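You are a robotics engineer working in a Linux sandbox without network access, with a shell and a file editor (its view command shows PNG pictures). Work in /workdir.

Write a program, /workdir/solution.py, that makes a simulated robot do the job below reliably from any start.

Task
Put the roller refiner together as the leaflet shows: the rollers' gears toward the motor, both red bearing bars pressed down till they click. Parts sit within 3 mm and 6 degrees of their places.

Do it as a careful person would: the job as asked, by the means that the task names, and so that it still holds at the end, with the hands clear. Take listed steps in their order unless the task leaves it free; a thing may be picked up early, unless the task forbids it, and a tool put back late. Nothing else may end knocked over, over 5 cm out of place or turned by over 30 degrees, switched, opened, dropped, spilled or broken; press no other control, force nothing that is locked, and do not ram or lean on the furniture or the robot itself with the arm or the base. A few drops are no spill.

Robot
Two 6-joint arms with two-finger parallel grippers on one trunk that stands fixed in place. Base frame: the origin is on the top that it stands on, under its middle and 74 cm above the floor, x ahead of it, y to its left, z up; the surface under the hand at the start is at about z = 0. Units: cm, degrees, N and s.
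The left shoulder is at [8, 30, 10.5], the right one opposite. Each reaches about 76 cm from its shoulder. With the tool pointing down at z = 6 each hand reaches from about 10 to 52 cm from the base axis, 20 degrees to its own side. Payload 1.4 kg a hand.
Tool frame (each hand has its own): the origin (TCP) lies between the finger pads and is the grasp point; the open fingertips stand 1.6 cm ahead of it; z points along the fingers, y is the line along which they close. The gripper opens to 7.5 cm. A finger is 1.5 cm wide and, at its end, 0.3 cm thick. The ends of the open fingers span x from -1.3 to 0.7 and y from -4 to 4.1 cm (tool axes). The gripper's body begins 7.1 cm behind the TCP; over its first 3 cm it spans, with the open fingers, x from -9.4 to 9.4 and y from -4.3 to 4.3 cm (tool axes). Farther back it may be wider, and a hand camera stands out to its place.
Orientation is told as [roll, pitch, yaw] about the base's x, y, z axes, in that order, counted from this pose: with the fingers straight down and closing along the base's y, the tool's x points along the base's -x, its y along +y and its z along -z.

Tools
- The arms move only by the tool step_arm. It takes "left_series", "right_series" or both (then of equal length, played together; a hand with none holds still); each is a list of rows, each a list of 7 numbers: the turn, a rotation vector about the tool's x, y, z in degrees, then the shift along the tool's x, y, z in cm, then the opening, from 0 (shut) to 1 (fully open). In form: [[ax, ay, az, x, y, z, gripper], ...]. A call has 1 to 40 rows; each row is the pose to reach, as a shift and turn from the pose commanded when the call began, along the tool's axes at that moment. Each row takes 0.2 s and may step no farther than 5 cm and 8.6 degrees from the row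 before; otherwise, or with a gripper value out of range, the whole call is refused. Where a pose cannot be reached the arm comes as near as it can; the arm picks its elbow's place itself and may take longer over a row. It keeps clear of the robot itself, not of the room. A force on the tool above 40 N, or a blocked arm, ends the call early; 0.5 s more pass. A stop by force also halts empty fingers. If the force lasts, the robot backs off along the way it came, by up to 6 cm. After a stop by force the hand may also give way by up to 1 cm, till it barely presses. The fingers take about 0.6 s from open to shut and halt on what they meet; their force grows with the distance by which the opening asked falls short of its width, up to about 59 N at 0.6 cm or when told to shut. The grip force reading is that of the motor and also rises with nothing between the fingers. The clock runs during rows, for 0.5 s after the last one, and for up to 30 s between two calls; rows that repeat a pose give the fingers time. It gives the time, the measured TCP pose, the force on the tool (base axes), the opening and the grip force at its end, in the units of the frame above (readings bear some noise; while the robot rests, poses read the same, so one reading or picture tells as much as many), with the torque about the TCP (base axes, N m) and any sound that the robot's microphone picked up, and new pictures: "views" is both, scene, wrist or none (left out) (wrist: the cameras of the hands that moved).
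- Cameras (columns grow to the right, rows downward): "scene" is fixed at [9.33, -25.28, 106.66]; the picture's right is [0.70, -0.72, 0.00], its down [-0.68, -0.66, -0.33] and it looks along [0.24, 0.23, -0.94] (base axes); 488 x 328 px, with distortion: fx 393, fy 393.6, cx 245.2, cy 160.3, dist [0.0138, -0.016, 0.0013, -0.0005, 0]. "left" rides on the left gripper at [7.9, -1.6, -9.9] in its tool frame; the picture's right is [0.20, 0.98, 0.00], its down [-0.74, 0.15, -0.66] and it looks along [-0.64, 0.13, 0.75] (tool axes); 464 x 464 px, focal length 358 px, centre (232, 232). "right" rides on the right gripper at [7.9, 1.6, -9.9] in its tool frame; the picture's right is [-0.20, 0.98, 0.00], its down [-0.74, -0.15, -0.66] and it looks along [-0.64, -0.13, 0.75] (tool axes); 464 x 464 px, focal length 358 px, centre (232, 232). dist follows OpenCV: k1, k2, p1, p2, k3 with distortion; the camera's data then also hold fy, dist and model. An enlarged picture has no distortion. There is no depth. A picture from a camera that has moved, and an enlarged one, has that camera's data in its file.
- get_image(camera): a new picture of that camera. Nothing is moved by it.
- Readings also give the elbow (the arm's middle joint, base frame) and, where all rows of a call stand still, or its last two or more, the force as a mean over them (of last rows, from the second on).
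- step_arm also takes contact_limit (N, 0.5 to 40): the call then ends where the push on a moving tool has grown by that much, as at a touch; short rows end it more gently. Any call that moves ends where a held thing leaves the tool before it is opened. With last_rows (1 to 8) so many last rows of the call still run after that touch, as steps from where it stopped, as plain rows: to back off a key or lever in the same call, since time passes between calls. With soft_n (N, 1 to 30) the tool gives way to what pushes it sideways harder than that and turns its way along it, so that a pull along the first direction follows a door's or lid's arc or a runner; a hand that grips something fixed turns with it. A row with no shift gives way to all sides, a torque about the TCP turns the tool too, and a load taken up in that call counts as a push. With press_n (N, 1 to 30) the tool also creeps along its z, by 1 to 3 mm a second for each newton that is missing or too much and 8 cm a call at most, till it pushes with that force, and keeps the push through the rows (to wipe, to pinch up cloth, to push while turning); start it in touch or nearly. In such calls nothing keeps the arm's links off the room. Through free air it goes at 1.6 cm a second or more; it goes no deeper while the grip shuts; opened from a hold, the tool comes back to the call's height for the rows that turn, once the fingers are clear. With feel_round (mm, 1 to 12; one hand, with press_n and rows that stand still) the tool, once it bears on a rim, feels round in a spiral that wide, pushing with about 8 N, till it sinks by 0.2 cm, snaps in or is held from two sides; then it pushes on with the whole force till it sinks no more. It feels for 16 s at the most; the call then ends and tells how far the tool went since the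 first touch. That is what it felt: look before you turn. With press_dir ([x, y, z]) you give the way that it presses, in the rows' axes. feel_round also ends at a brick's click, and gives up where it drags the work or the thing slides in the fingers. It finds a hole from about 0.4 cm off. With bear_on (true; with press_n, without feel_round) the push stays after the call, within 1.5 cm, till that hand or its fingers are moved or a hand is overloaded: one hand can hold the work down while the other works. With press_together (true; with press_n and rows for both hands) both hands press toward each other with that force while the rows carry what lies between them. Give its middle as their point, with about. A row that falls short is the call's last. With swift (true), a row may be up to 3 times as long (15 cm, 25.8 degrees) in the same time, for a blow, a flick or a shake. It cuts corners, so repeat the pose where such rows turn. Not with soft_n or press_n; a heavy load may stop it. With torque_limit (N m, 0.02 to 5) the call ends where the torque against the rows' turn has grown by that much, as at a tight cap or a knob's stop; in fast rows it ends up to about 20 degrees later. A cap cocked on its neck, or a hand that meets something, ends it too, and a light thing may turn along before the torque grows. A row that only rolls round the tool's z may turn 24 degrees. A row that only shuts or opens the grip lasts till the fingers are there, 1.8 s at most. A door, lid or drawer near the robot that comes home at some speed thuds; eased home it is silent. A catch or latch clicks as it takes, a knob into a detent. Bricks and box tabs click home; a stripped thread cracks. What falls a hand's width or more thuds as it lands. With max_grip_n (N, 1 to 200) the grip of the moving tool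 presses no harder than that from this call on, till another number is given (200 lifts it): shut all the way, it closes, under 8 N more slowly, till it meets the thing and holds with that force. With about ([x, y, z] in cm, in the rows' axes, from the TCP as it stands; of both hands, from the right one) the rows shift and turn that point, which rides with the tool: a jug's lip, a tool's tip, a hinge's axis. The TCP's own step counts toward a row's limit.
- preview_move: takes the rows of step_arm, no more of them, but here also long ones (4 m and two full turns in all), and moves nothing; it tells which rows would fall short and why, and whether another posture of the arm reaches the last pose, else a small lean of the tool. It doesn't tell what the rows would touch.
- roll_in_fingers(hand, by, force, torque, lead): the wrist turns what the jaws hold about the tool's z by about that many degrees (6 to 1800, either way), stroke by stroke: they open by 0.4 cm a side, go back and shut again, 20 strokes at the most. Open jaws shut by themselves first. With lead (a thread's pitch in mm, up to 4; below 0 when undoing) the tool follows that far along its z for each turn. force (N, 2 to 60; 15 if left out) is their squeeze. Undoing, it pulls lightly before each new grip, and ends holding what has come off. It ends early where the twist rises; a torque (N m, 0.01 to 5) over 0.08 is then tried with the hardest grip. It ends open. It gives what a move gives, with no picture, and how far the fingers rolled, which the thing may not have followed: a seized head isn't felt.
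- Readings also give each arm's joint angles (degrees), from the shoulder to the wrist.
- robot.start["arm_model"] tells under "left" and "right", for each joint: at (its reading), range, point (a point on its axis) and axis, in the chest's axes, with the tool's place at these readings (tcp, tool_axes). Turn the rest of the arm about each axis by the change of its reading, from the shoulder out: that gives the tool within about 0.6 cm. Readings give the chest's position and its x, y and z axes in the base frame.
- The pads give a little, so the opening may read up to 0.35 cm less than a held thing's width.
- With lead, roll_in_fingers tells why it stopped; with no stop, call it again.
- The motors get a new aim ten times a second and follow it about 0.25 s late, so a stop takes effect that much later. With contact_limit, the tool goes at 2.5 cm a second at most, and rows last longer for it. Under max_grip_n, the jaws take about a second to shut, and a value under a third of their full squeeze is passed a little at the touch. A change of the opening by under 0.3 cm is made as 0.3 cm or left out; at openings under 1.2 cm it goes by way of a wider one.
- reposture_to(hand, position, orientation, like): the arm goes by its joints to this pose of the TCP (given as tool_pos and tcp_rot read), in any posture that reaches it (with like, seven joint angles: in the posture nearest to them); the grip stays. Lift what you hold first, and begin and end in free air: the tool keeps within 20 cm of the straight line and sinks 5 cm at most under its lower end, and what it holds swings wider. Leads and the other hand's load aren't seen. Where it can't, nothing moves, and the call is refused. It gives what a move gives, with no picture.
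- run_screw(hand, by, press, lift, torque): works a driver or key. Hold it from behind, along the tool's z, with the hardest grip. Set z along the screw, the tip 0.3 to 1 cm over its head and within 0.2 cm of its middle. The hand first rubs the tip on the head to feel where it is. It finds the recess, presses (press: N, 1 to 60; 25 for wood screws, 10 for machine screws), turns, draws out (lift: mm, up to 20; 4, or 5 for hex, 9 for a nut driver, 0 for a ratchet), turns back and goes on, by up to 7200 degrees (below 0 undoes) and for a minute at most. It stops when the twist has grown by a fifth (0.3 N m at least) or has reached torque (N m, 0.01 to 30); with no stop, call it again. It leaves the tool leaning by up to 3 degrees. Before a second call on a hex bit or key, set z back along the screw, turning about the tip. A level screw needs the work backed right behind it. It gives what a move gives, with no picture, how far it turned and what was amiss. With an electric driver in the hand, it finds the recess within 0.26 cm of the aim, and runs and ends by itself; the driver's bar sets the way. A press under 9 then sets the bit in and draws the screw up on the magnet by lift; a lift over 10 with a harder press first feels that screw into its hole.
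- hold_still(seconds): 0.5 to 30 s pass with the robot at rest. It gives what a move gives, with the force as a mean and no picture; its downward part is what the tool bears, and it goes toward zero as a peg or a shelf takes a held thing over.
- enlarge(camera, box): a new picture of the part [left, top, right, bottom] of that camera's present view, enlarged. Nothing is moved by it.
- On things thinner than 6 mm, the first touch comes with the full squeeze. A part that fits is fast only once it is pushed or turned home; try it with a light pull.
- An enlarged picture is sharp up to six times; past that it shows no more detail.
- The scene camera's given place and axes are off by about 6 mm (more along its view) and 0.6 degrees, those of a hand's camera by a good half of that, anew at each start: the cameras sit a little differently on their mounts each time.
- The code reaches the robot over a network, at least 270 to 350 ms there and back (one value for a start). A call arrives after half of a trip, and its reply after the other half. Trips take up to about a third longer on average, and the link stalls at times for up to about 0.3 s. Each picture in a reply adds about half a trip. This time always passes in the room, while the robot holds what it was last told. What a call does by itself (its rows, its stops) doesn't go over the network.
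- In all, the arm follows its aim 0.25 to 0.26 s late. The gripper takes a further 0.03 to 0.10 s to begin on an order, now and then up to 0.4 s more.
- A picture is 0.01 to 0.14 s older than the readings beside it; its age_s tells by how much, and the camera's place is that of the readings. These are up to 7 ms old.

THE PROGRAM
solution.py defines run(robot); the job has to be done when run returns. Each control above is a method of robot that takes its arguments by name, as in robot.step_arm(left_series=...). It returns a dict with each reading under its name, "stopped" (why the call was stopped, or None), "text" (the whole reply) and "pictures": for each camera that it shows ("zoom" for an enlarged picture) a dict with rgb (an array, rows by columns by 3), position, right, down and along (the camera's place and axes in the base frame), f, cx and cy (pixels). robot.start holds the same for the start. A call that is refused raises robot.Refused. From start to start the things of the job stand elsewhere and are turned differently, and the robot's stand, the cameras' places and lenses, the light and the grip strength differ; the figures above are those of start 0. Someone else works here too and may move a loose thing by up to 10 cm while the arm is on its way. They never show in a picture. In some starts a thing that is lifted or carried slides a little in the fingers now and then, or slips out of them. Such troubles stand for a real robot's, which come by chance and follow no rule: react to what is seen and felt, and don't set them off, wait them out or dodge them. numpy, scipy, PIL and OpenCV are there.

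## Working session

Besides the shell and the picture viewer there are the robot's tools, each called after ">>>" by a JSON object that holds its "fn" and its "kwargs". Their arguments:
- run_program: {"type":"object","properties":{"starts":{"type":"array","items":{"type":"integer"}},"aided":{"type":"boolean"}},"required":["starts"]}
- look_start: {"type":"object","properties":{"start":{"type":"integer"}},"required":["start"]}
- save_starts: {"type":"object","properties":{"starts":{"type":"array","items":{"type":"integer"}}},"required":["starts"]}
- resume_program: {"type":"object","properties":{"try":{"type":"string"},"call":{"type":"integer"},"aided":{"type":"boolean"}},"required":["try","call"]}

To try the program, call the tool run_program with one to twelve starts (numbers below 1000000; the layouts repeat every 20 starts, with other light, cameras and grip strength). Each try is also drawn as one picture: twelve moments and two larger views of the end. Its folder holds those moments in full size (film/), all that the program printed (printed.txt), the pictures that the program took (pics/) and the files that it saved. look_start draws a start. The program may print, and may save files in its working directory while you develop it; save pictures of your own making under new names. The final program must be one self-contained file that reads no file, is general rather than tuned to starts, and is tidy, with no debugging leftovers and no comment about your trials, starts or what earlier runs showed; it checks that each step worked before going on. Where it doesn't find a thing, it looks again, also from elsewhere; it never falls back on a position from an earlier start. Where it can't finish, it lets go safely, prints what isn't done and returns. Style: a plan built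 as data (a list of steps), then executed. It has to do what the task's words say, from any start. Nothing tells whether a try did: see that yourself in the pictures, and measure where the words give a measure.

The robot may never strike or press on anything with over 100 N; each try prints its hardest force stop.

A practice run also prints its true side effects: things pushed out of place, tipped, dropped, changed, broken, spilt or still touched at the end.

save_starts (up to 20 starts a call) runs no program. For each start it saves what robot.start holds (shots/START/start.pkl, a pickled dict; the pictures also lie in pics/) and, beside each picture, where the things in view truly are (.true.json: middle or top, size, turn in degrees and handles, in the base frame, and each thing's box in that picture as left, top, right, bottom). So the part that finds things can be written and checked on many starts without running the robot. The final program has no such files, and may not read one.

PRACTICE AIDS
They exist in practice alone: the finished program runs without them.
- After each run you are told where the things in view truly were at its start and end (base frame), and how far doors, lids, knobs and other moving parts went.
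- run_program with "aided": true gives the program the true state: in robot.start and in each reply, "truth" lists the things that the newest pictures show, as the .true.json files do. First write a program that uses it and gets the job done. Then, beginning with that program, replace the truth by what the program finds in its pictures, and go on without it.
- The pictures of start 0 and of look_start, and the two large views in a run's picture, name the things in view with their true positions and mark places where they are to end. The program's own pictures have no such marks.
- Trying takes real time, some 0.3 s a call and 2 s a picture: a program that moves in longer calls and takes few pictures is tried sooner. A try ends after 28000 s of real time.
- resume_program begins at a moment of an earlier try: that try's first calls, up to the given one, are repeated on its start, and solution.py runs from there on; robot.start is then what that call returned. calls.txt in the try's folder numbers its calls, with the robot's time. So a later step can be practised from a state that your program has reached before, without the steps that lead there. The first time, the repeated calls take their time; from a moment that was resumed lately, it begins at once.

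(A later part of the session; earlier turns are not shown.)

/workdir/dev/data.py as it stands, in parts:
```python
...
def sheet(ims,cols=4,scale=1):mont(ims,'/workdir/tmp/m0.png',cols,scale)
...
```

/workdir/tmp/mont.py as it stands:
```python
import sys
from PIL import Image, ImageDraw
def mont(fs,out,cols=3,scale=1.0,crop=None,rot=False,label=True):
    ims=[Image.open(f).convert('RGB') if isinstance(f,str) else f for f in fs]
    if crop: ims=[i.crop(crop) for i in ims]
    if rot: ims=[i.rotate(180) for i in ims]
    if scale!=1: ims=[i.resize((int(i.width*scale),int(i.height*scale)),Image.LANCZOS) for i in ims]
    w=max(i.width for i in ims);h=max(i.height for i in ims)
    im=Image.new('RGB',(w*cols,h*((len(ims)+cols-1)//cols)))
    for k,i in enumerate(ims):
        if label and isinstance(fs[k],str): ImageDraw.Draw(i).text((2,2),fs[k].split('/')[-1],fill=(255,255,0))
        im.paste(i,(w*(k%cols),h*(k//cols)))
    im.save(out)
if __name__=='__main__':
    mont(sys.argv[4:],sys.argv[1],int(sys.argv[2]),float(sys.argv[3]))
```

```bash
cd /workdir; cat runs/022_start137/printed.txt | tail -8; ./tr 022_start137 "Step: set the chute" | grep -v "refiner REFINER" | cut -c1-140 | head -60; cat runs/022_start134/printed.txt
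```

```text
Step: press that bar till it clicks
Step: set the hopper on the tall pins
Step: set the chute on the low pins
  setback: the chute needs a new grip
  setback: the chute isn't where it was
Step: take the hands away
The refiner is put together.
calls 564 pics 168 real 2458 cpu 175
[462] ## Step: set the chute on the low pins
[462] plan_pick 59.2 right g31 open 2.6 part [50.49 -41.11 0.97] 1.0s
[463] travel left to [25.3 44.65 28.1] qerr [0.25 -0.38 0.53 -0.16 -0.03 0.8] 0.0s
[464] travel right to [45.28 -43.07 10.98] qerr [-0.07 -1.09 1.34 -0.53 -0.26 -0.25] 0.0s
[465] fit#199 part CHUTE s 0.41 w 10.2 moved [0.14 0.35 -0.] [0.2 -0.3 -1.2]
[467] r settle2 5.17 to [46.72 -43.09 6.26] err [-0.09 -0.1 0.02] 0.11deg F [-5. 1. -1.] sag [0.17 0.16 -0.21 0.09 0.08 0.07]
[468] fit#200 part CHUTE s 0.43 w 16.3 moved [-0.02 -0.08 -0.04] [0.1 -0.2 0.1]
[470] r settle2 0.09 to [46.69 -43.18 6.21] err [0.01 0.09 -0.09] 0.18deg F [-3. 1. -2.] sag [0.05 0.04 -0.18 0.03 0. -0.07]
[471] r approach1 2.52 to [47.43 -43.41 3.73] err [0.02 -0.05 0.07] 0.14deg F [0. 0. 1.]
[472] set_jaws right 0.00 -> 0.13 0.0s
[473] fit#201 refit CHUTE s 0.53 w 16.8 moved [-0.04 0.02 0.02] [-0. 0.1 0.3]
[473] at [15.6 -39.02 0.74] yaw -43.6 up [15.6 7.3] true [15.4 -39.1 0.7] yaw 46 tilt 17 inhand [0.16 3.64 2.69]
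[474] r approach1 7.36 to [47.45 -43.42 11.15] err [0.02 -0.07 -0.02] 0.14deg F [-1. 0. -2.]
[475] fit#202 refit CHUTE s 0.43 w 12.9 moved [-0.01 -0. -0.01] [-0.1 0.1 0.1]
[475] at [15.63 -39.11 8.1] yaw -43.6 up [15.6 7.2] true [15.4 -39.1 8.] yaw 46 tilt 17 inhand [0.17 3.63 2.7]
[476] travel right to [14.71 -1.99 12.22] qerr [0.09 -0.5 -0.08 -0.13 -0.29 -0.2] 0.4s
[477] fit#203 refit CHUTE s 0.50 w 15.8 moved [-0.01 0.01 0.02] [-0. 0.1 -0.1]
[477] at [-17.73 2.1 9.] yaw -53.3 up [-0.6 0.4] true [-17.8 2. 9.] yaw 37 tilt 1 inhand [0.18 3.63 2.68]
[478] r approach1 8.03 to [14.71 -2. 4.5] err [-0.11 0.07 0.21] 0.23deg F [-0. 0. 3.]
[480] set_jaws right 2.60 -> 2.63 0.0s
[481] r approach1 7.50 to [14.58 -1.95 12.21] err [-0.08 -0.15 -0.02] 0.17deg F [-0. -0. -2.]
[481] set_down 1.1s
[481] ## setback: the chute needs a new grip
[483] set_jaws left 1.50 -> 1.51 0.0s
[486] plan_pick 1.9 right g46 open 2.6 part [17.42 0.47 1.34] 1.6s
[487] travel right to [17.55 -5.91 9.97] qerr [0.36 0.09 -0.06 0.08 0.54 0.21] 0.0s
[488] fit#204 part CHUTE s 0.12 w 0.6 moved [-0.01 -0.2 -0.57] [-1.6 -0.4 -3.5]
[488] ## setback: the chute isn't where it was
[492] r approach1 0.03 to [17.5 -5.91 9.87] err [-0.02 -0.01 -0.01] 0.10deg F [1. 0. 1.]
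[494] travel right to [25.12 -44.99 28.52] qerr [-0.06 0.22 0.77 0.41 -0.09 0.26] 0.3s
[495] travel left to [21.41 15.07 16.57] qerr [0.12 -0.31 -0.3 -0.5 -0.59 -0.13] 0.0s
[497] travel left to [30.34 16.12 18.29] qerr [0.14 -0.34 0.58 -0.12 0.55 0.6] 0.0s
[499] travel left to [32.21 19.37 29.1] qerr [-0.31 0.39 0.41 -0.09 0.37 -0.09] 0.0s
[501] travel left to [25.3 44.65 28.1] qerr [-0.55 0.08 0.41 0.71 -0.19 -0.74] 0.0s
[502] travel right to [18.25 -18.57 21.68] qerr [0.1 0.07 -0.58 -0.59 0.57 0.25] 0.0s
[504] travel right to [17.88 -14.66 18.25] qerr [-0.17 -0.22 0.39 0.62 -0.32 -0.04] 0.0s
[505] fit#205 recognise CHUTE s 0.37 w 13.8 moved [-0.03 -0.15 -0.47] [-1.7 3.2 -178.8]
[505] spot chute [17.14 0.45 0.33] 2.4s
[505] plan_pick 1.9 right g50 open 2.6 part [17.14 0.45 0.33] 1.9s
[506] travel right to [16.8 -5.22 9.85] qerr [-0.33 -0.47 0.58 0.07 -0.46 -0.04] 0.0s
[507] fit#206 part CHUTE s 0.29 w 6.5 moved [0.08 -0.14 -0.19] [0.1 0.2 -0.]
[509] r settle2 5.04 to [16.08 -4.27 4.95] err [0.02 -0.1 -0.13] 0.35deg F [0. 0. -0.] sag [0.05 -0.19 -0.07 -0.04 -0.08 -0.02]
[510] fit#207 part CHUTE s 0.31 w 10.6 moved [0.06 -0.02 0.] [-0.1 0.1 -0.1]
[512] r settle2 0.17 to [16.14 -4.29 4.96] err [0. 0.01 0.05] 0.24deg F [1. 2. 0.] sag [0.12 -0.02 -0.14 0.01 0.04 0.11]
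[513] r approach1 2.65 to [15.7 -3.7 2.47] err [0. -0.03 -0.01] 0.14deg F [1. 1. 1.]
[514] set_jaws right 0.00 -> 0.13 0.0s
[515] fit#208 refit CHUTE s 0.39 w 9.8 moved [-0.17 0.22 0.09] [-0.2 0.1 0.1]
[515] at [-18.1 1.77 -0.03] yaw -52.9 up [18.5 -0.6] true [-17.9 2. 0.] yaw 37 tilt 19 inhand [-2.05 -3.65 2.15]
[516] r approach1 7.38 to [15.68 -3.72 9.81] err [-0.09 0.04 -0.05] 0.23deg F [1. 1. -2.]
[517] fit#209 refit CHUTE s 0.45 w 11.8 moved [-0.02 0.03 -0.04] [-0.1 0. 0.]
[517] at [-18.14 1.84 7.31] yaw -52.9 up [18.5 -0.6] true [-18. 2. 7.3] yaw 37 tilt 19 inhand [-2.08 -3.65 2.2]
[518] travel right to [31.52 -14.03 15.1] qerr [0.07 -0.08 -1.02 0.2 0.3 -0.41] 0.9s
[520] r settle2 0.62 to [31.52 -14.03 15.1] err [-0.02 -0.12 0.11] 0.31deg F [-1. 1. -2.] sag [0.19 0.2 -0.11 -0.17 -0.15 0.31]
[521] travel left to [33.51 -0.12 18.4] qerr [0.09 -0.39 -0.03 0.2 -0.4 0.33] 0.0s
[521] watch 1 camera [-6.55 4.75 28.91] own [-5.75 -24.59 17.76] 1.1s
[523] fit#212 gauge CHUTE s 0.32 w 9.8 moved [0.16 -0.02 0.01] [-0.1 -0.4 -0.6]
[523] at [0.14 -9.58 13.75] yaw -90.6 up [0.3 0.6] true [0.1 -9.6 13.8] yaw 0 tilt 1
[523] fit#213 gauge CHUTE s 0.33 w 10.3 moved [0.02 0.02 -0.01] [0.1 -0.2 -0.3]
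[523] at [0.16 -9.56 13.75] yaw -90.9 up [0.2 0.8] true [0.1 -9.6 13.8] yaw 0 tilt 1
[529] r settle6 0.14 to [31.4 -14.1 15.14] err [0.01 -0.01 -0.05] 0.22deg F [-0. -0. -1.] sag [0.1 -0.01 -0.19 0.04 0.14 -0.02]
Step: look over the table
Step: set the pan between the walls
Step: lay a roller into the slots on the chute's side
Step: lay a roller into the middle slots
Step: lay a roller into the last slots
Step: set a bar on the motor's wall
Step: press that bar till it clicks
Step: set a bar on the front wall
  setback: the bar needs a new grip
Step: press that bar till it clicks
Step: set the hopper on the tall pins
Step: set the chute on the low pins
Step: take the hands away
The refiner is put together.
calls 573 pics 169 real 2607 cpu 184
```

```bash
cd /workdir; ./tr 022_start124 "Step: set the chute" | grep -v "refiner REFINER" | cut -c1-140 | sed -n '121,175p'; for s in 131 133 134 137; do echo == $s;  ./tr 022_start$s "Step: set the chute" | grep -E "plan_pick|approach1 [01]|watch" | cut -c1-110| tail -14; done
```

```text
[649] r approach1 1.11 to [31.74 -13.41 14.41] err [0.02 0.05 -0.1] 0.31deg F [1. -0. 0.]
[650] r approach1 0.91 to [31.74 -13.41 13.4] err [-0.03 0. 0.04] 0.14deg F [-1. -1. 0.]
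[651] r approach1 1.05 to [31.74 -13.41 12.39] err [0.02 -0.08 -0.02] 0.29deg F [0. 0. 1.]
[652] r approach1 0.99 to [31.74 -13.41 11.39] err [-0.01 -0. 0.02] 0.31deg F [0. 1. 2.]
[653] r approach1 1.03 to [31.74 -13.41 10.38] err [-0.01 0.03 0.03] 0.07deg F [1. 0. 2.]
[654] r approach1 1.04 to [31.74 -13.41 9.37] err [0.12 0.18 0.63] 1.31deg F [0. -2. 5.]
[655] r approach1 5.43 to [31.54 -13.41 15.41] err [-0.2 0.1 -0.01] 0.51deg F [0. 0. -2.]
[657] fit#237 gauge CHUTE s 0.27 w 3.7 moved [0.05 -0.04 0.04] [0.2 -0.1 -0.3]
[657] at [-0.15 -9.37 13.7] yaw -90.0 up [-0.6 0.4] true [-0.1 -9.3 13.8] yaw 0 tilt 2
[661] r settle4 0.10 to [31.34 -13.41 15.41] err [0.04 0.04 0.02] 0.26deg F [0. 1. -0.] sag [0.09 0.25 -0.41 0.18 0.16 0.12]
[662] r approach1 1.02 to [31.34 -13.41 14.41] err [-0.06 0.04 0.16] 0.18deg F [2. 1. 1.]
[663] r approach1 1.16 to [31.34 -13.41 13.4] err [0.17 0.03 0.22] 0.34deg F [-0. 0. 2.]
[664] r approach1 1.24 to [31.34 -13.41 12.39] err [0.12 0.05 0.03] 0.14deg F [-0. -0. 1.]
[665] r approach1 1.05 to [31.34 -13.41 11.39] err [-0.02 0.12 0.08] 0.11deg F [-0. 0. -1.]
[666] r approach1 1.09 to [31.34 -13.41 10.38] err [0.07 0.05 0.14] 0.20deg F [0. -0. 1.]
[667] r approach1 1.15 to [31.34 -13.41 9.37] err [0.06 0.12 0.18] 0.11deg F [-0. -1. 1.]
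[669] fit#240 gauge CHUTE s 0.35 w 7.0 moved [0.14 0.01 0.08] [0.4 -0.4 -0.]
[669] at [0.01 -9.32 7.86] yaw -90.0 up [-0.5 0.3] true [0. -9.3 7.9] yaw 0 tilt 2
[672] r settle3 0.25 to [31.4 -13.42 9.33] err [0.05 -0.01 0.01] 0.22deg F [4. 1. -0.] sag [0.33 -0.16 -0.02 -0.07 0.13 0.27]
[673] r approach1 0.88 to [31.4 -13.42 8.47] err [0.03 0.08 0.07] 0.12deg F [-0. -0. 0.]
[674] r approach1 0.94 to [31.4 -13.42 7.6] err [-0.06 0.03 -0.03] 0.45deg F [-0. -1. 1.]
[675] r approach1 0.84 to [31.4 -13.42 6.73] err [-0.08 0.06 0.22] 0.26deg F [0. -1. 4.]
[677] fit#243 gauge CHUTE s 0.27 w 3.6 moved [0.11 -0.21 -0.17] [0.9 -0.7 0.3]
[677] at [0.04 -9.6 5.02] yaw -89.8 up [-0.9 0.4] true [0. -9.4 5.3] yaw 0 tilt 1
[679] set_jaws right 2.60 -> 2.61 0.0s
[680] r approach1 6.91 to [31.36 -15.64 13.5] err [-0.14 0.1 -0.01] 0.10deg F [-0. 1. -2.]
[682] fit#246 gauge CHUTE s 0.33 w 4.8 moved [0.02 0.03 -0.04] [0.1 -0.2 0.1]
[682] at [0.02 -9.42 5.25] yaw -89.9 up [-0.1 0.2] true [0. -9.4 5.3] yaw 0 tilt 0
[683] travel left to [25.76 43.61 26.71] qerr [0.05 0.69 0.29 -0.58 0.24 -0.19] 0.0s
[684] travel right to [31.93 -14.97 19.19] qerr [-0.06 0.75 0.61 0.27 0.32 -0.11] 0.0s
[687] travel right to [26.83 -10.69 18.22] qerr [-0.45 0.03 -0.13 -0.01 -0.44 0.08] 0.0s
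[688] fit#249 gauge CHUTE s 0.33 w 10.8 moved [0.02 0.06 0.04] [0. -0.5 -0.]
[688] at [0.02 -9.39 5.33] yaw -90.0 up [-0. 0.5] true [0. -9.4 5.3] yaw 0 tilt 0
[688] sits chute True 1.1s
[688] ## Step: take the hands away
[689] travel right to [25.71 -43.07 26.07] qerr [-0.48 0.02 0.64 -0.56 -0.55 -0.9] 0.0s
[689] ## The refiner is put together.
== 131
[546] plan_pick 2.2 right g46 open 2.6 part [42.05 -41.94 0.43] 0.3s
[564] watch 1 camera [-0.43 10.42 23.51] own [-2.02 -7.67 27.37] 1.1s
[571] r approach1 1.06 to [31.51 -13.65 14.41] err [0.04 0.13 0.2] 0.38deg F [1. -0. 1.]
[572] r approach1 1.22 to [31.51 -13.65 13.4] err [0.01 0.02 0.11] 0.13deg F [-1. -0. 1.]
[573] r approach1 1.12 to [31.51 -13.65 12.39] err [0.01 0.04 0.19] 0.20deg F [1. 0. 0.]
[574] r approach1 1.19 to [31.51 -13.65 11.39] err [0.04 0.06 0.17] 0.11deg F [0. 0. -0.]
[575] r approach1 1.18 to [31.51 -13.65 10.38] err [0.03 0.12 0.11] 0.05deg F [0. 1. -0.]
[576] r approach1 1.12 to [31.51 -13.65 9.37] err [0. 0.03 0.19] 0.17deg F [-0. 1. 0.]
[579] r approach1 1.01 to [31.57 -13.67 8.56] err [-0.03 0.05 0.1] 0.32deg F [-1. -1. 0.]
[580] r approach1 0.97 to [31.57 -13.67 7.69] err [0.01 0.07 0.18] 0.21deg F [-0. -0. 2.]
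[581] r approach1 1.05 to [31.57 -13.67 6.82] err [0.01 0.07 0.23] 0.37deg F [-0. -1. 2.]
== 133
[486] r approach1 0.86 to [31.46 -13.39 13.3] err [-0.04 0.05 0.01] 0.22deg F [0. -0. -0.]
[487] r approach1 1.02 to [31.46 -13.39 12.29] err [-0.02 0.04 0.] 0.30deg F [0. -0. 1.]
[488] r approach1 1.01 to [31.46 -13.39 11.29] err [0.01 0.02 0.12] 0.16deg F [1. 1. 1.]
[489] r approach1 1.13 to [31.46 -13.39 10.28] err [0.06 0.1 0.26] 0.21deg F [-1. 0. 0.]
[490] r approach1 1.28 to [31.46 -13.39 9.27] err [0.04 0.23 0.83] 1.50deg F [-1. -2. 5.]
[506] r approach1 1.03 to [31.34 -13.39 14.32] err [0.1 0.03 0.17] 0.29deg F [2. 0. 1.]
[507] r approach1 1.18 to [31.34 -13.39 13.31] err [0.16 0.04 0.11] 0.29deg F [-0. 1. 0.]
[508] r approach1 1.13 to [31.34 -13.39 12.3] err [0.12 0.02 -0.06] 0.16deg F [2. 0. 0.]
[509] r approach1 0.96 to [31.34 -13.39 11.3] err [0.07 0.03 0.07] 0.16deg F [0. -0. -0.]
[510] r approach1 1.08 to [31.34 -13.39 10.29] err [0.1 0.06 0.08] 0.29deg F [1. -0. -1.]
[511] r approach1 1.10 to [31.34 -13.39 9.28] err [0.04 0.11 -0.01] 0.17deg F [2. -0. 0.]
[514] r approach1 0.82 to [31.36 -13.34 8.45] err [0.08 0.04 0.08] 0.19deg F [-1. 0. 1.]
[515] r approach1 0.95 to [31.36 -13.34 7.59] err [0.05 -0.02 -0.01] 0.22deg F [1. 1. 0.]
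[516] r approach1 0.86 to [31.36 -13.34 6.72] err [0.04 0.02 0.3] 0.16deg F [0. -1. 4.]
== 134
[524] r approach1 1.06 to [31.51 -29.62 12.11] err [0.06 -0.03 0.05] 0.57deg F [1. 0. 2.]
[525] r approach1 1.06 to [31.51 -29.62 11.11] err [0.06 0.02 0.58] 1.07deg F [0. -1. 6.]
[532] r approach1 0.95 to [31.51 -29.64 16.09] err [-0.01 0.03 0.12] 0.23deg F [4. -0. 2.]
[533] r approach1 1.13 to [31.51 -29.64 15.08] err [-0.11 0.04 0.14] 0.23deg F [1. 1. -0.]
[534] r approach1 1.16 to [31.51 -29.64 14.07] err [-0.09 0.07 0.14] 0.20deg F [2. -1. 0.]
[535] r approach1 1.15 to [31.51 -29.64 13.07] err [-0.03 0.07 0.07] 0.31deg F [2. 0. 0.]
[536] r approach1 1.08 to [31.51 -29.64 12.06] err [0.02 -0.03 -0.01] 0.52deg F [-0. 0. -1.]
[537] r approach1 1.00 to [31.51 -29.64 11.05] err [0.03 -0.02 -0.1] 0.29deg F [0. -0. -0.]
[545] r approach1 0.86 to [31.62 -29.65 10.1] err [-0.11 0.1 0.06] 0.44deg F [-0. -0. 1.]
[546] r approach1 0.94 to [31.62 -29.65 9.23] err [-0.15 0.11 -0.09] 0.44deg F [0. 0. 1.]
[547] r approach1 0.80 to [31.62 -29.65 8.36] err [-0.13 0.07 0.37] 0.38deg F [1. -0. 6.]
[557] r approach1 0.87 to [31.45 -29.53 10.17] err [0.1 0.03 0.18] 0.26deg F [1. -1. 1.]
[558] r approach1 1.05 to [31.45 -29.53 9.3] err [-0.03 -0.05 -0.01] 0.09deg F [0. -1. 0.]
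[559] r approach1 0.85 to [31.45 -29.53 8.44] err [0.02 -0. 0.33] 0.10deg F [1. 0. 5.]
== 137
[531] r approach1 1.08 to [31.4 -14.1 13.12] err [0.08 0.05 0.11] 0.18deg F [2. -0. 0.]
[532] r approach1 1.12 to [31.4 -14.1 12.12] err [0.01 0.06 -0.12] 0.16deg F [3. -0. 1.]
[533] r approach1 0.89 to [31.4 -14.1 11.11] err [0.13 0.05 0.02] 0.22deg F [-0. 0. 0.]
[534] r approach1 1.04 to [31.4 -14.1 10.1] err [0.2 0.09 0.19] 0.39deg F [1. -0. 2.]
[535] r approach1 1.22 to [31.4 -14.1 9.1] err [0.23 0.16 0.83] 1.17deg F [-1. -1. 6.]
[541] r approach1 1.06 to [31.33 -14.04 14.06] err [0.06 0.02 0.1] 0.17deg F [2. 0. 0.]
[542] r approach1 1.11 to [31.33 -14.04 13.05] err [0.02 -0.01 -0.21] 0.23deg F [2. -0. 0.]
[543] r approach1 0.80 to [31.33 -14.04 12.04] err [0. -0.05 0.07] 0.28deg F [0. 0. 1.]
[544] r approach1 1.08 to [31.33 -14.04 11.04] err [0.06 0.06 -0.07] 0.37deg F [2. 0. 1.]
[545] r approach1 0.94 to [31.33 -14.04 10.03] err [0.02 -0.01 -0.03] 0.35deg F [0. -0. 0.]
[546] r approach1 0.97 to [31.33 -14.04 9.02] err [0.05 -0.01 0.01] 0.26deg F [1. 1. 0.]
[552] r approach1 0.79 to [31.4 -14.04 8.14] err [0.03 0.08 0.01] 0.30deg F [1. 0. 1.]
[553] r approach1 0.88 to [31.4 -14.04 7.27] err [0.02 -0.01 -0.03] 0.35deg F [-0. 1. 1.]
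[554] r approach1 0.84 to [31.4 -14.04 6.41] err [0.05 0.07 0.27] 0.39deg F [0. -2. 5.]
```

```bash
cd /workdir; ./py dev/show.py 022_start124 207,210,228 1.9 2
```

```text
(no output)
```

View /workdir/tmp/m0.png

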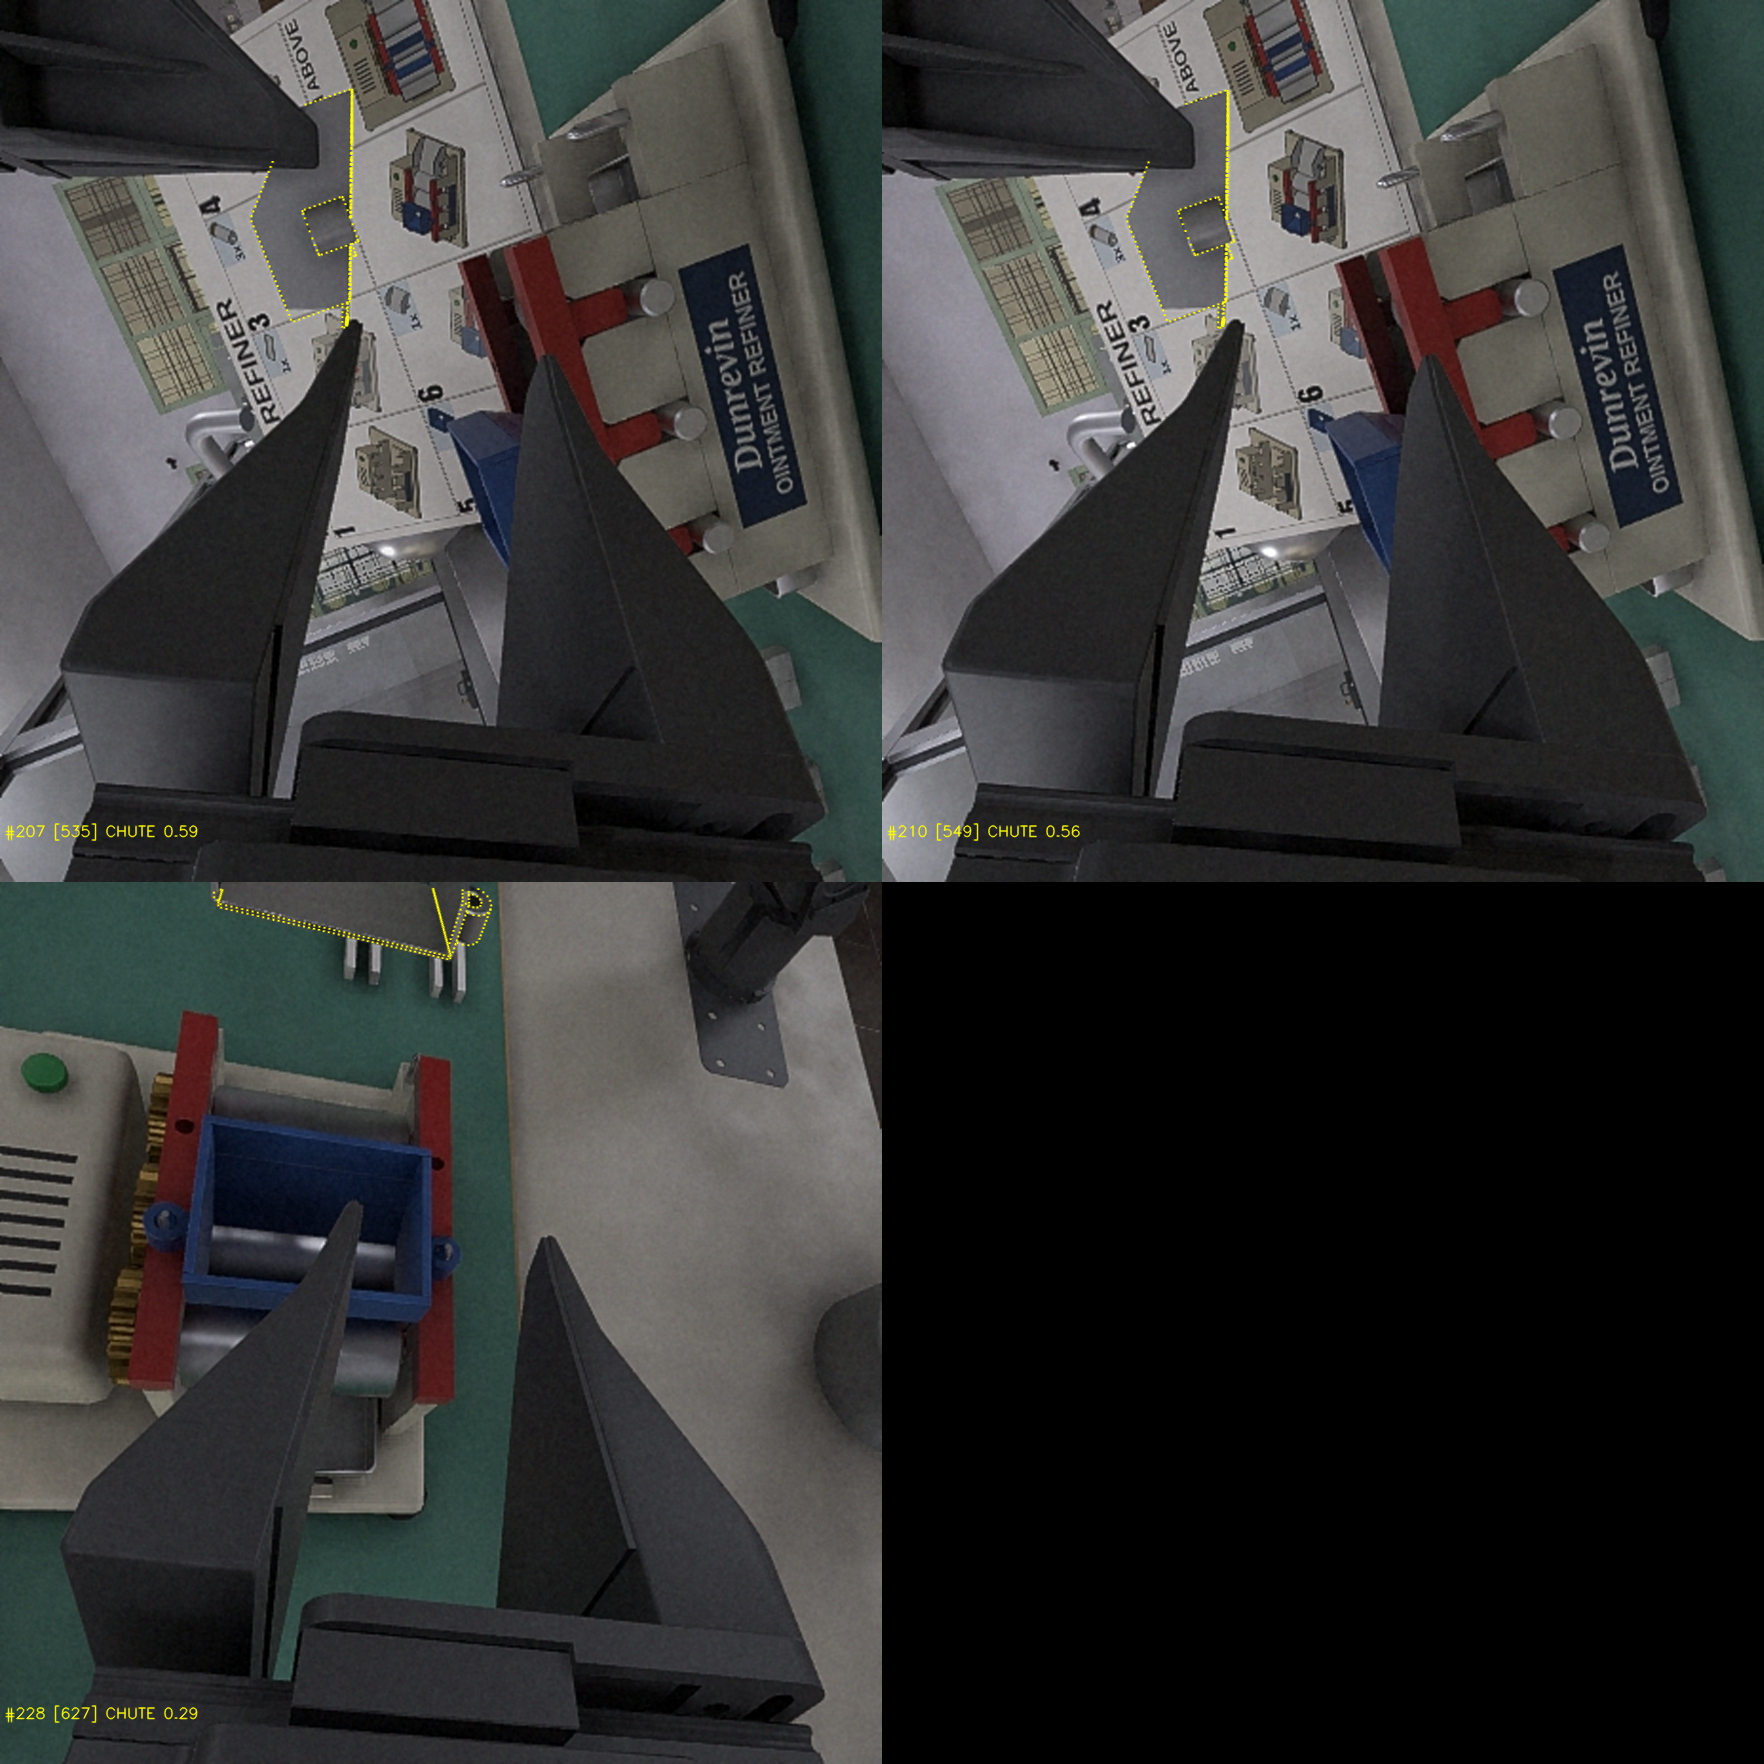

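```bash
cd /workdir; ./py - <<'E'
from data import *
ims=[Image.open(f'runs/008_start15/big/{k}.png') for k in range(27,35)]
print(ims[0].size)
sheet([i.resize((464,464)) for i in ims],4)
E
```

```text
Traceback (most recent call last):
  File "<stdin>", line 2, in <module>
FileNotFoundError: [Errno 2] No such file or directory: 'runs/008_start15/big/27.png'
```

View /workdir/tmp/m0.png

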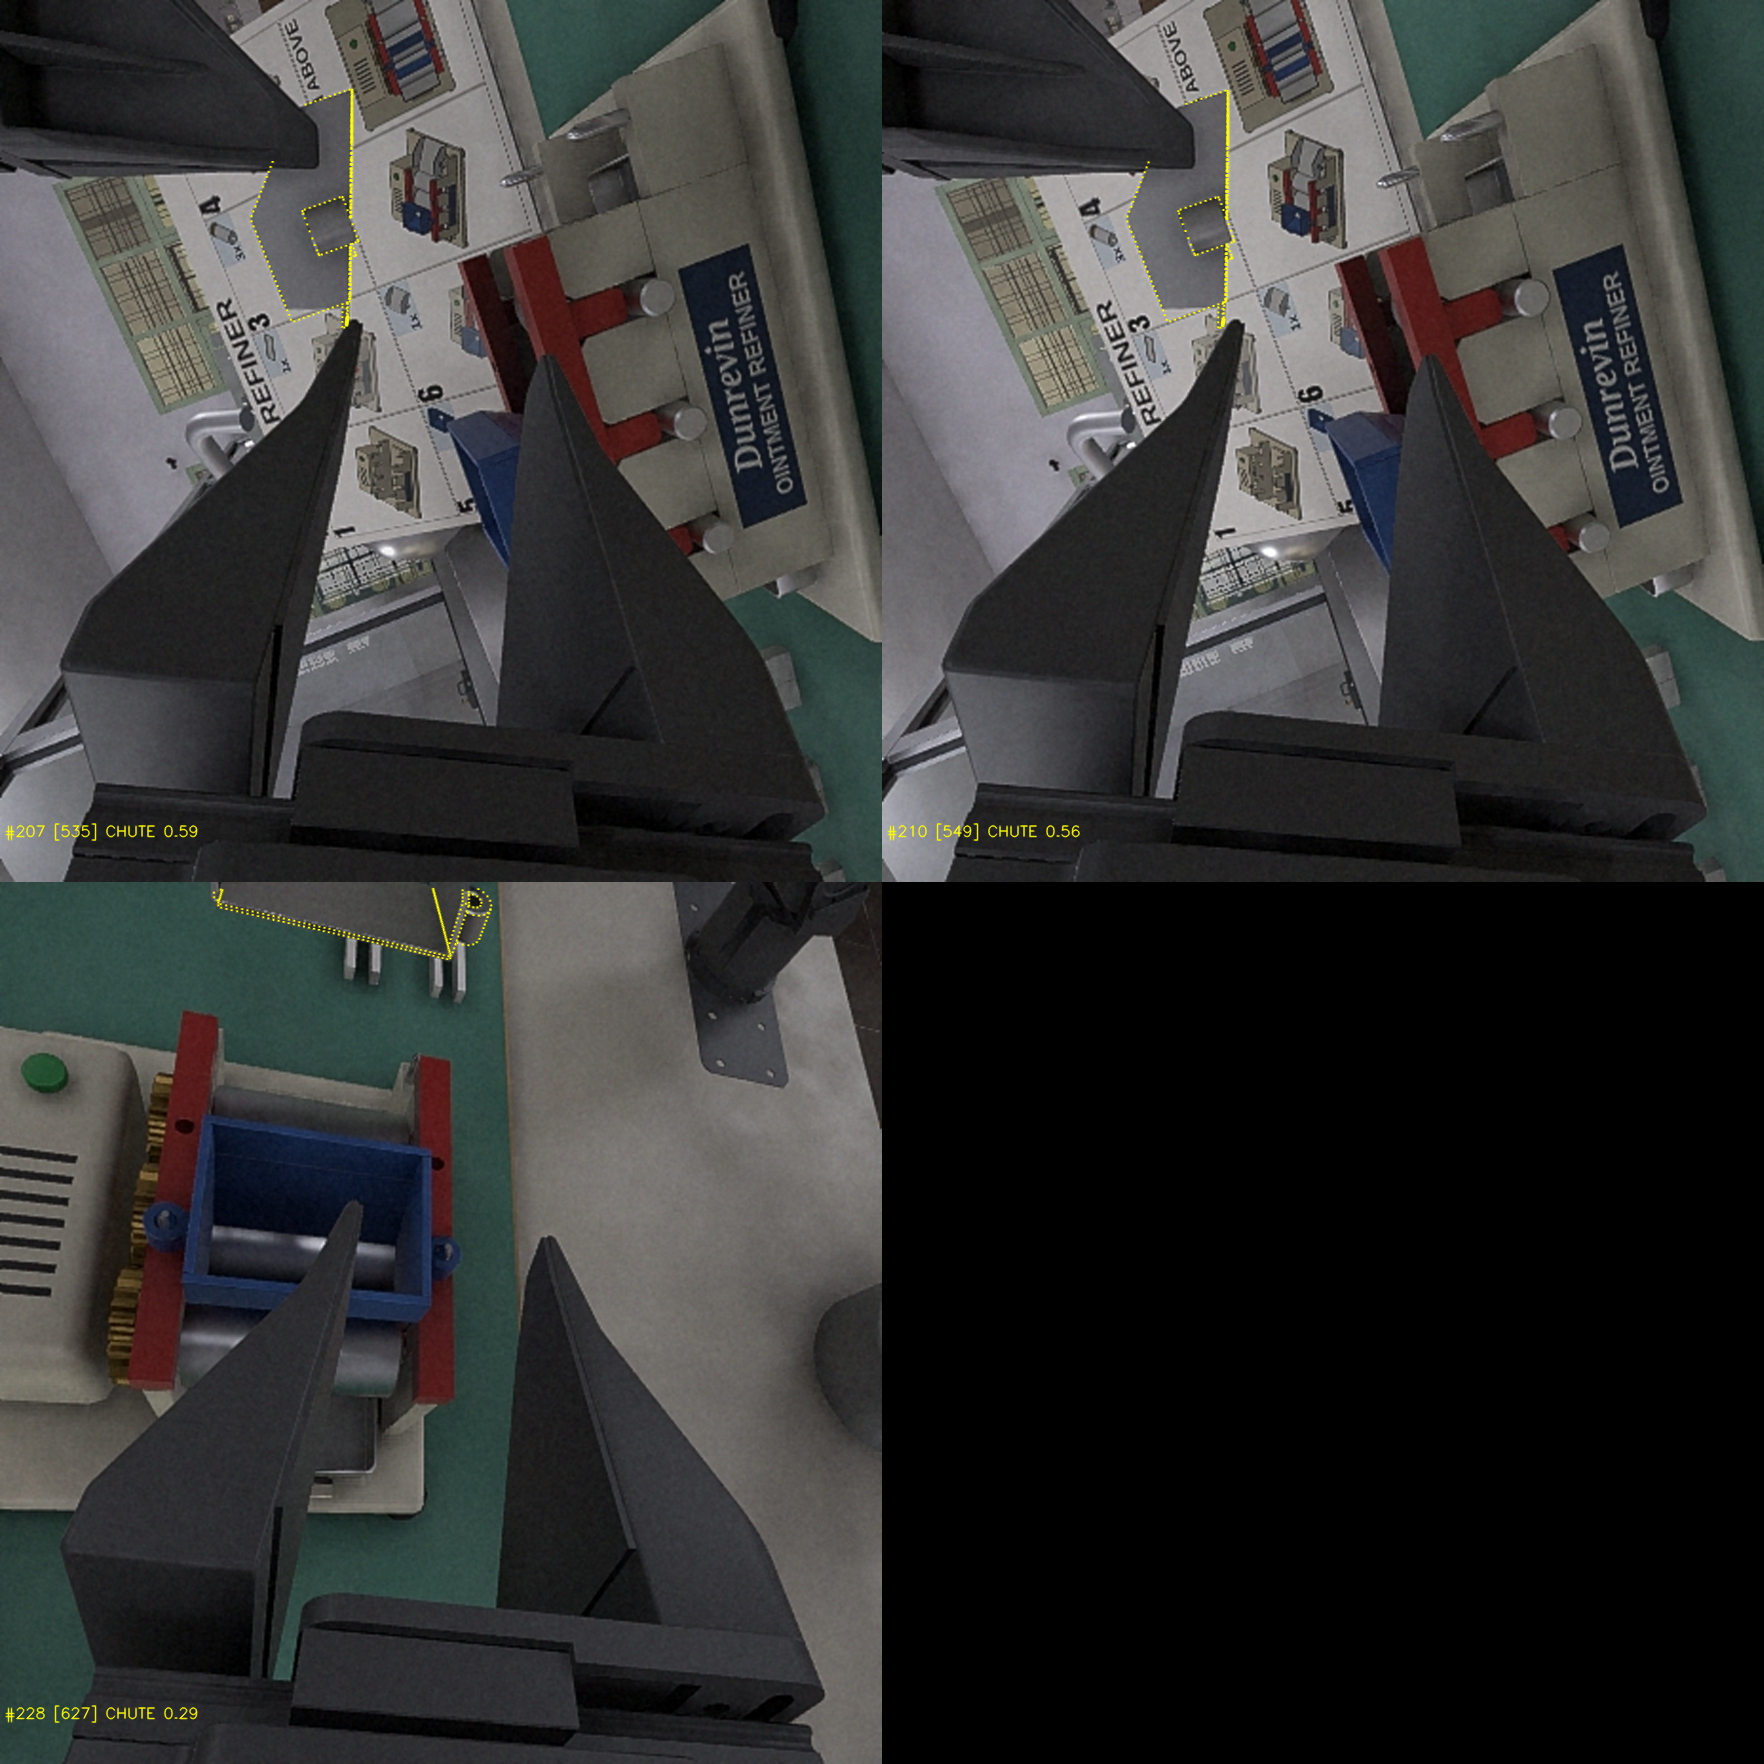

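```bash
cd /workdir; find . -type d -name big | head; D=$(find . -type d -name big | head -1); ./py - $D <<'E'
from data import *
ims=[Image.open(f'{sys.argv[1]}/{k}.png') for k in range(27,35)]
print(ims[0].size)
sheet([i.resize((464,464)) for i in ims],4)
E
```

```text
./big
(1856, 1856)
```

View /workdir/tmp/m0.png

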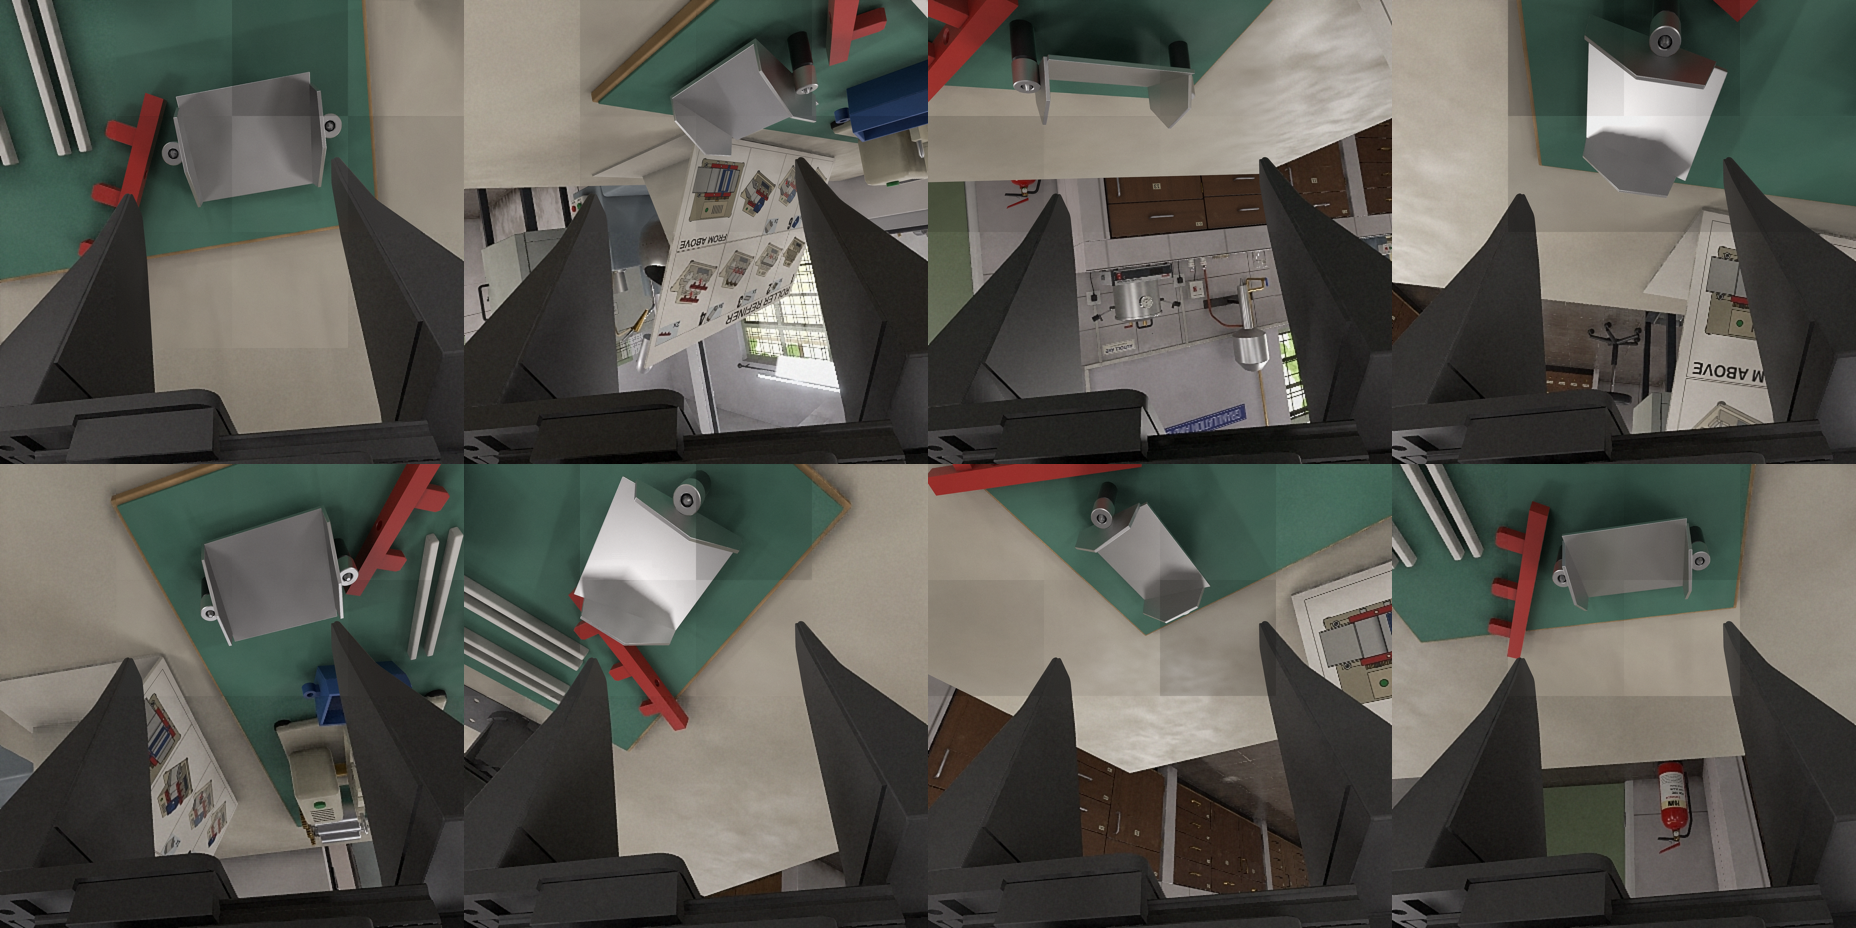

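```bash
cd /workdir; ./py - <<'E'
from data import *
sheet([Image.open('big/27.png').crop((580,200,1480,900)),Image.open('big/31.png').crop((680,100,1580,800))],2)
E
```

```text
(no output)
```

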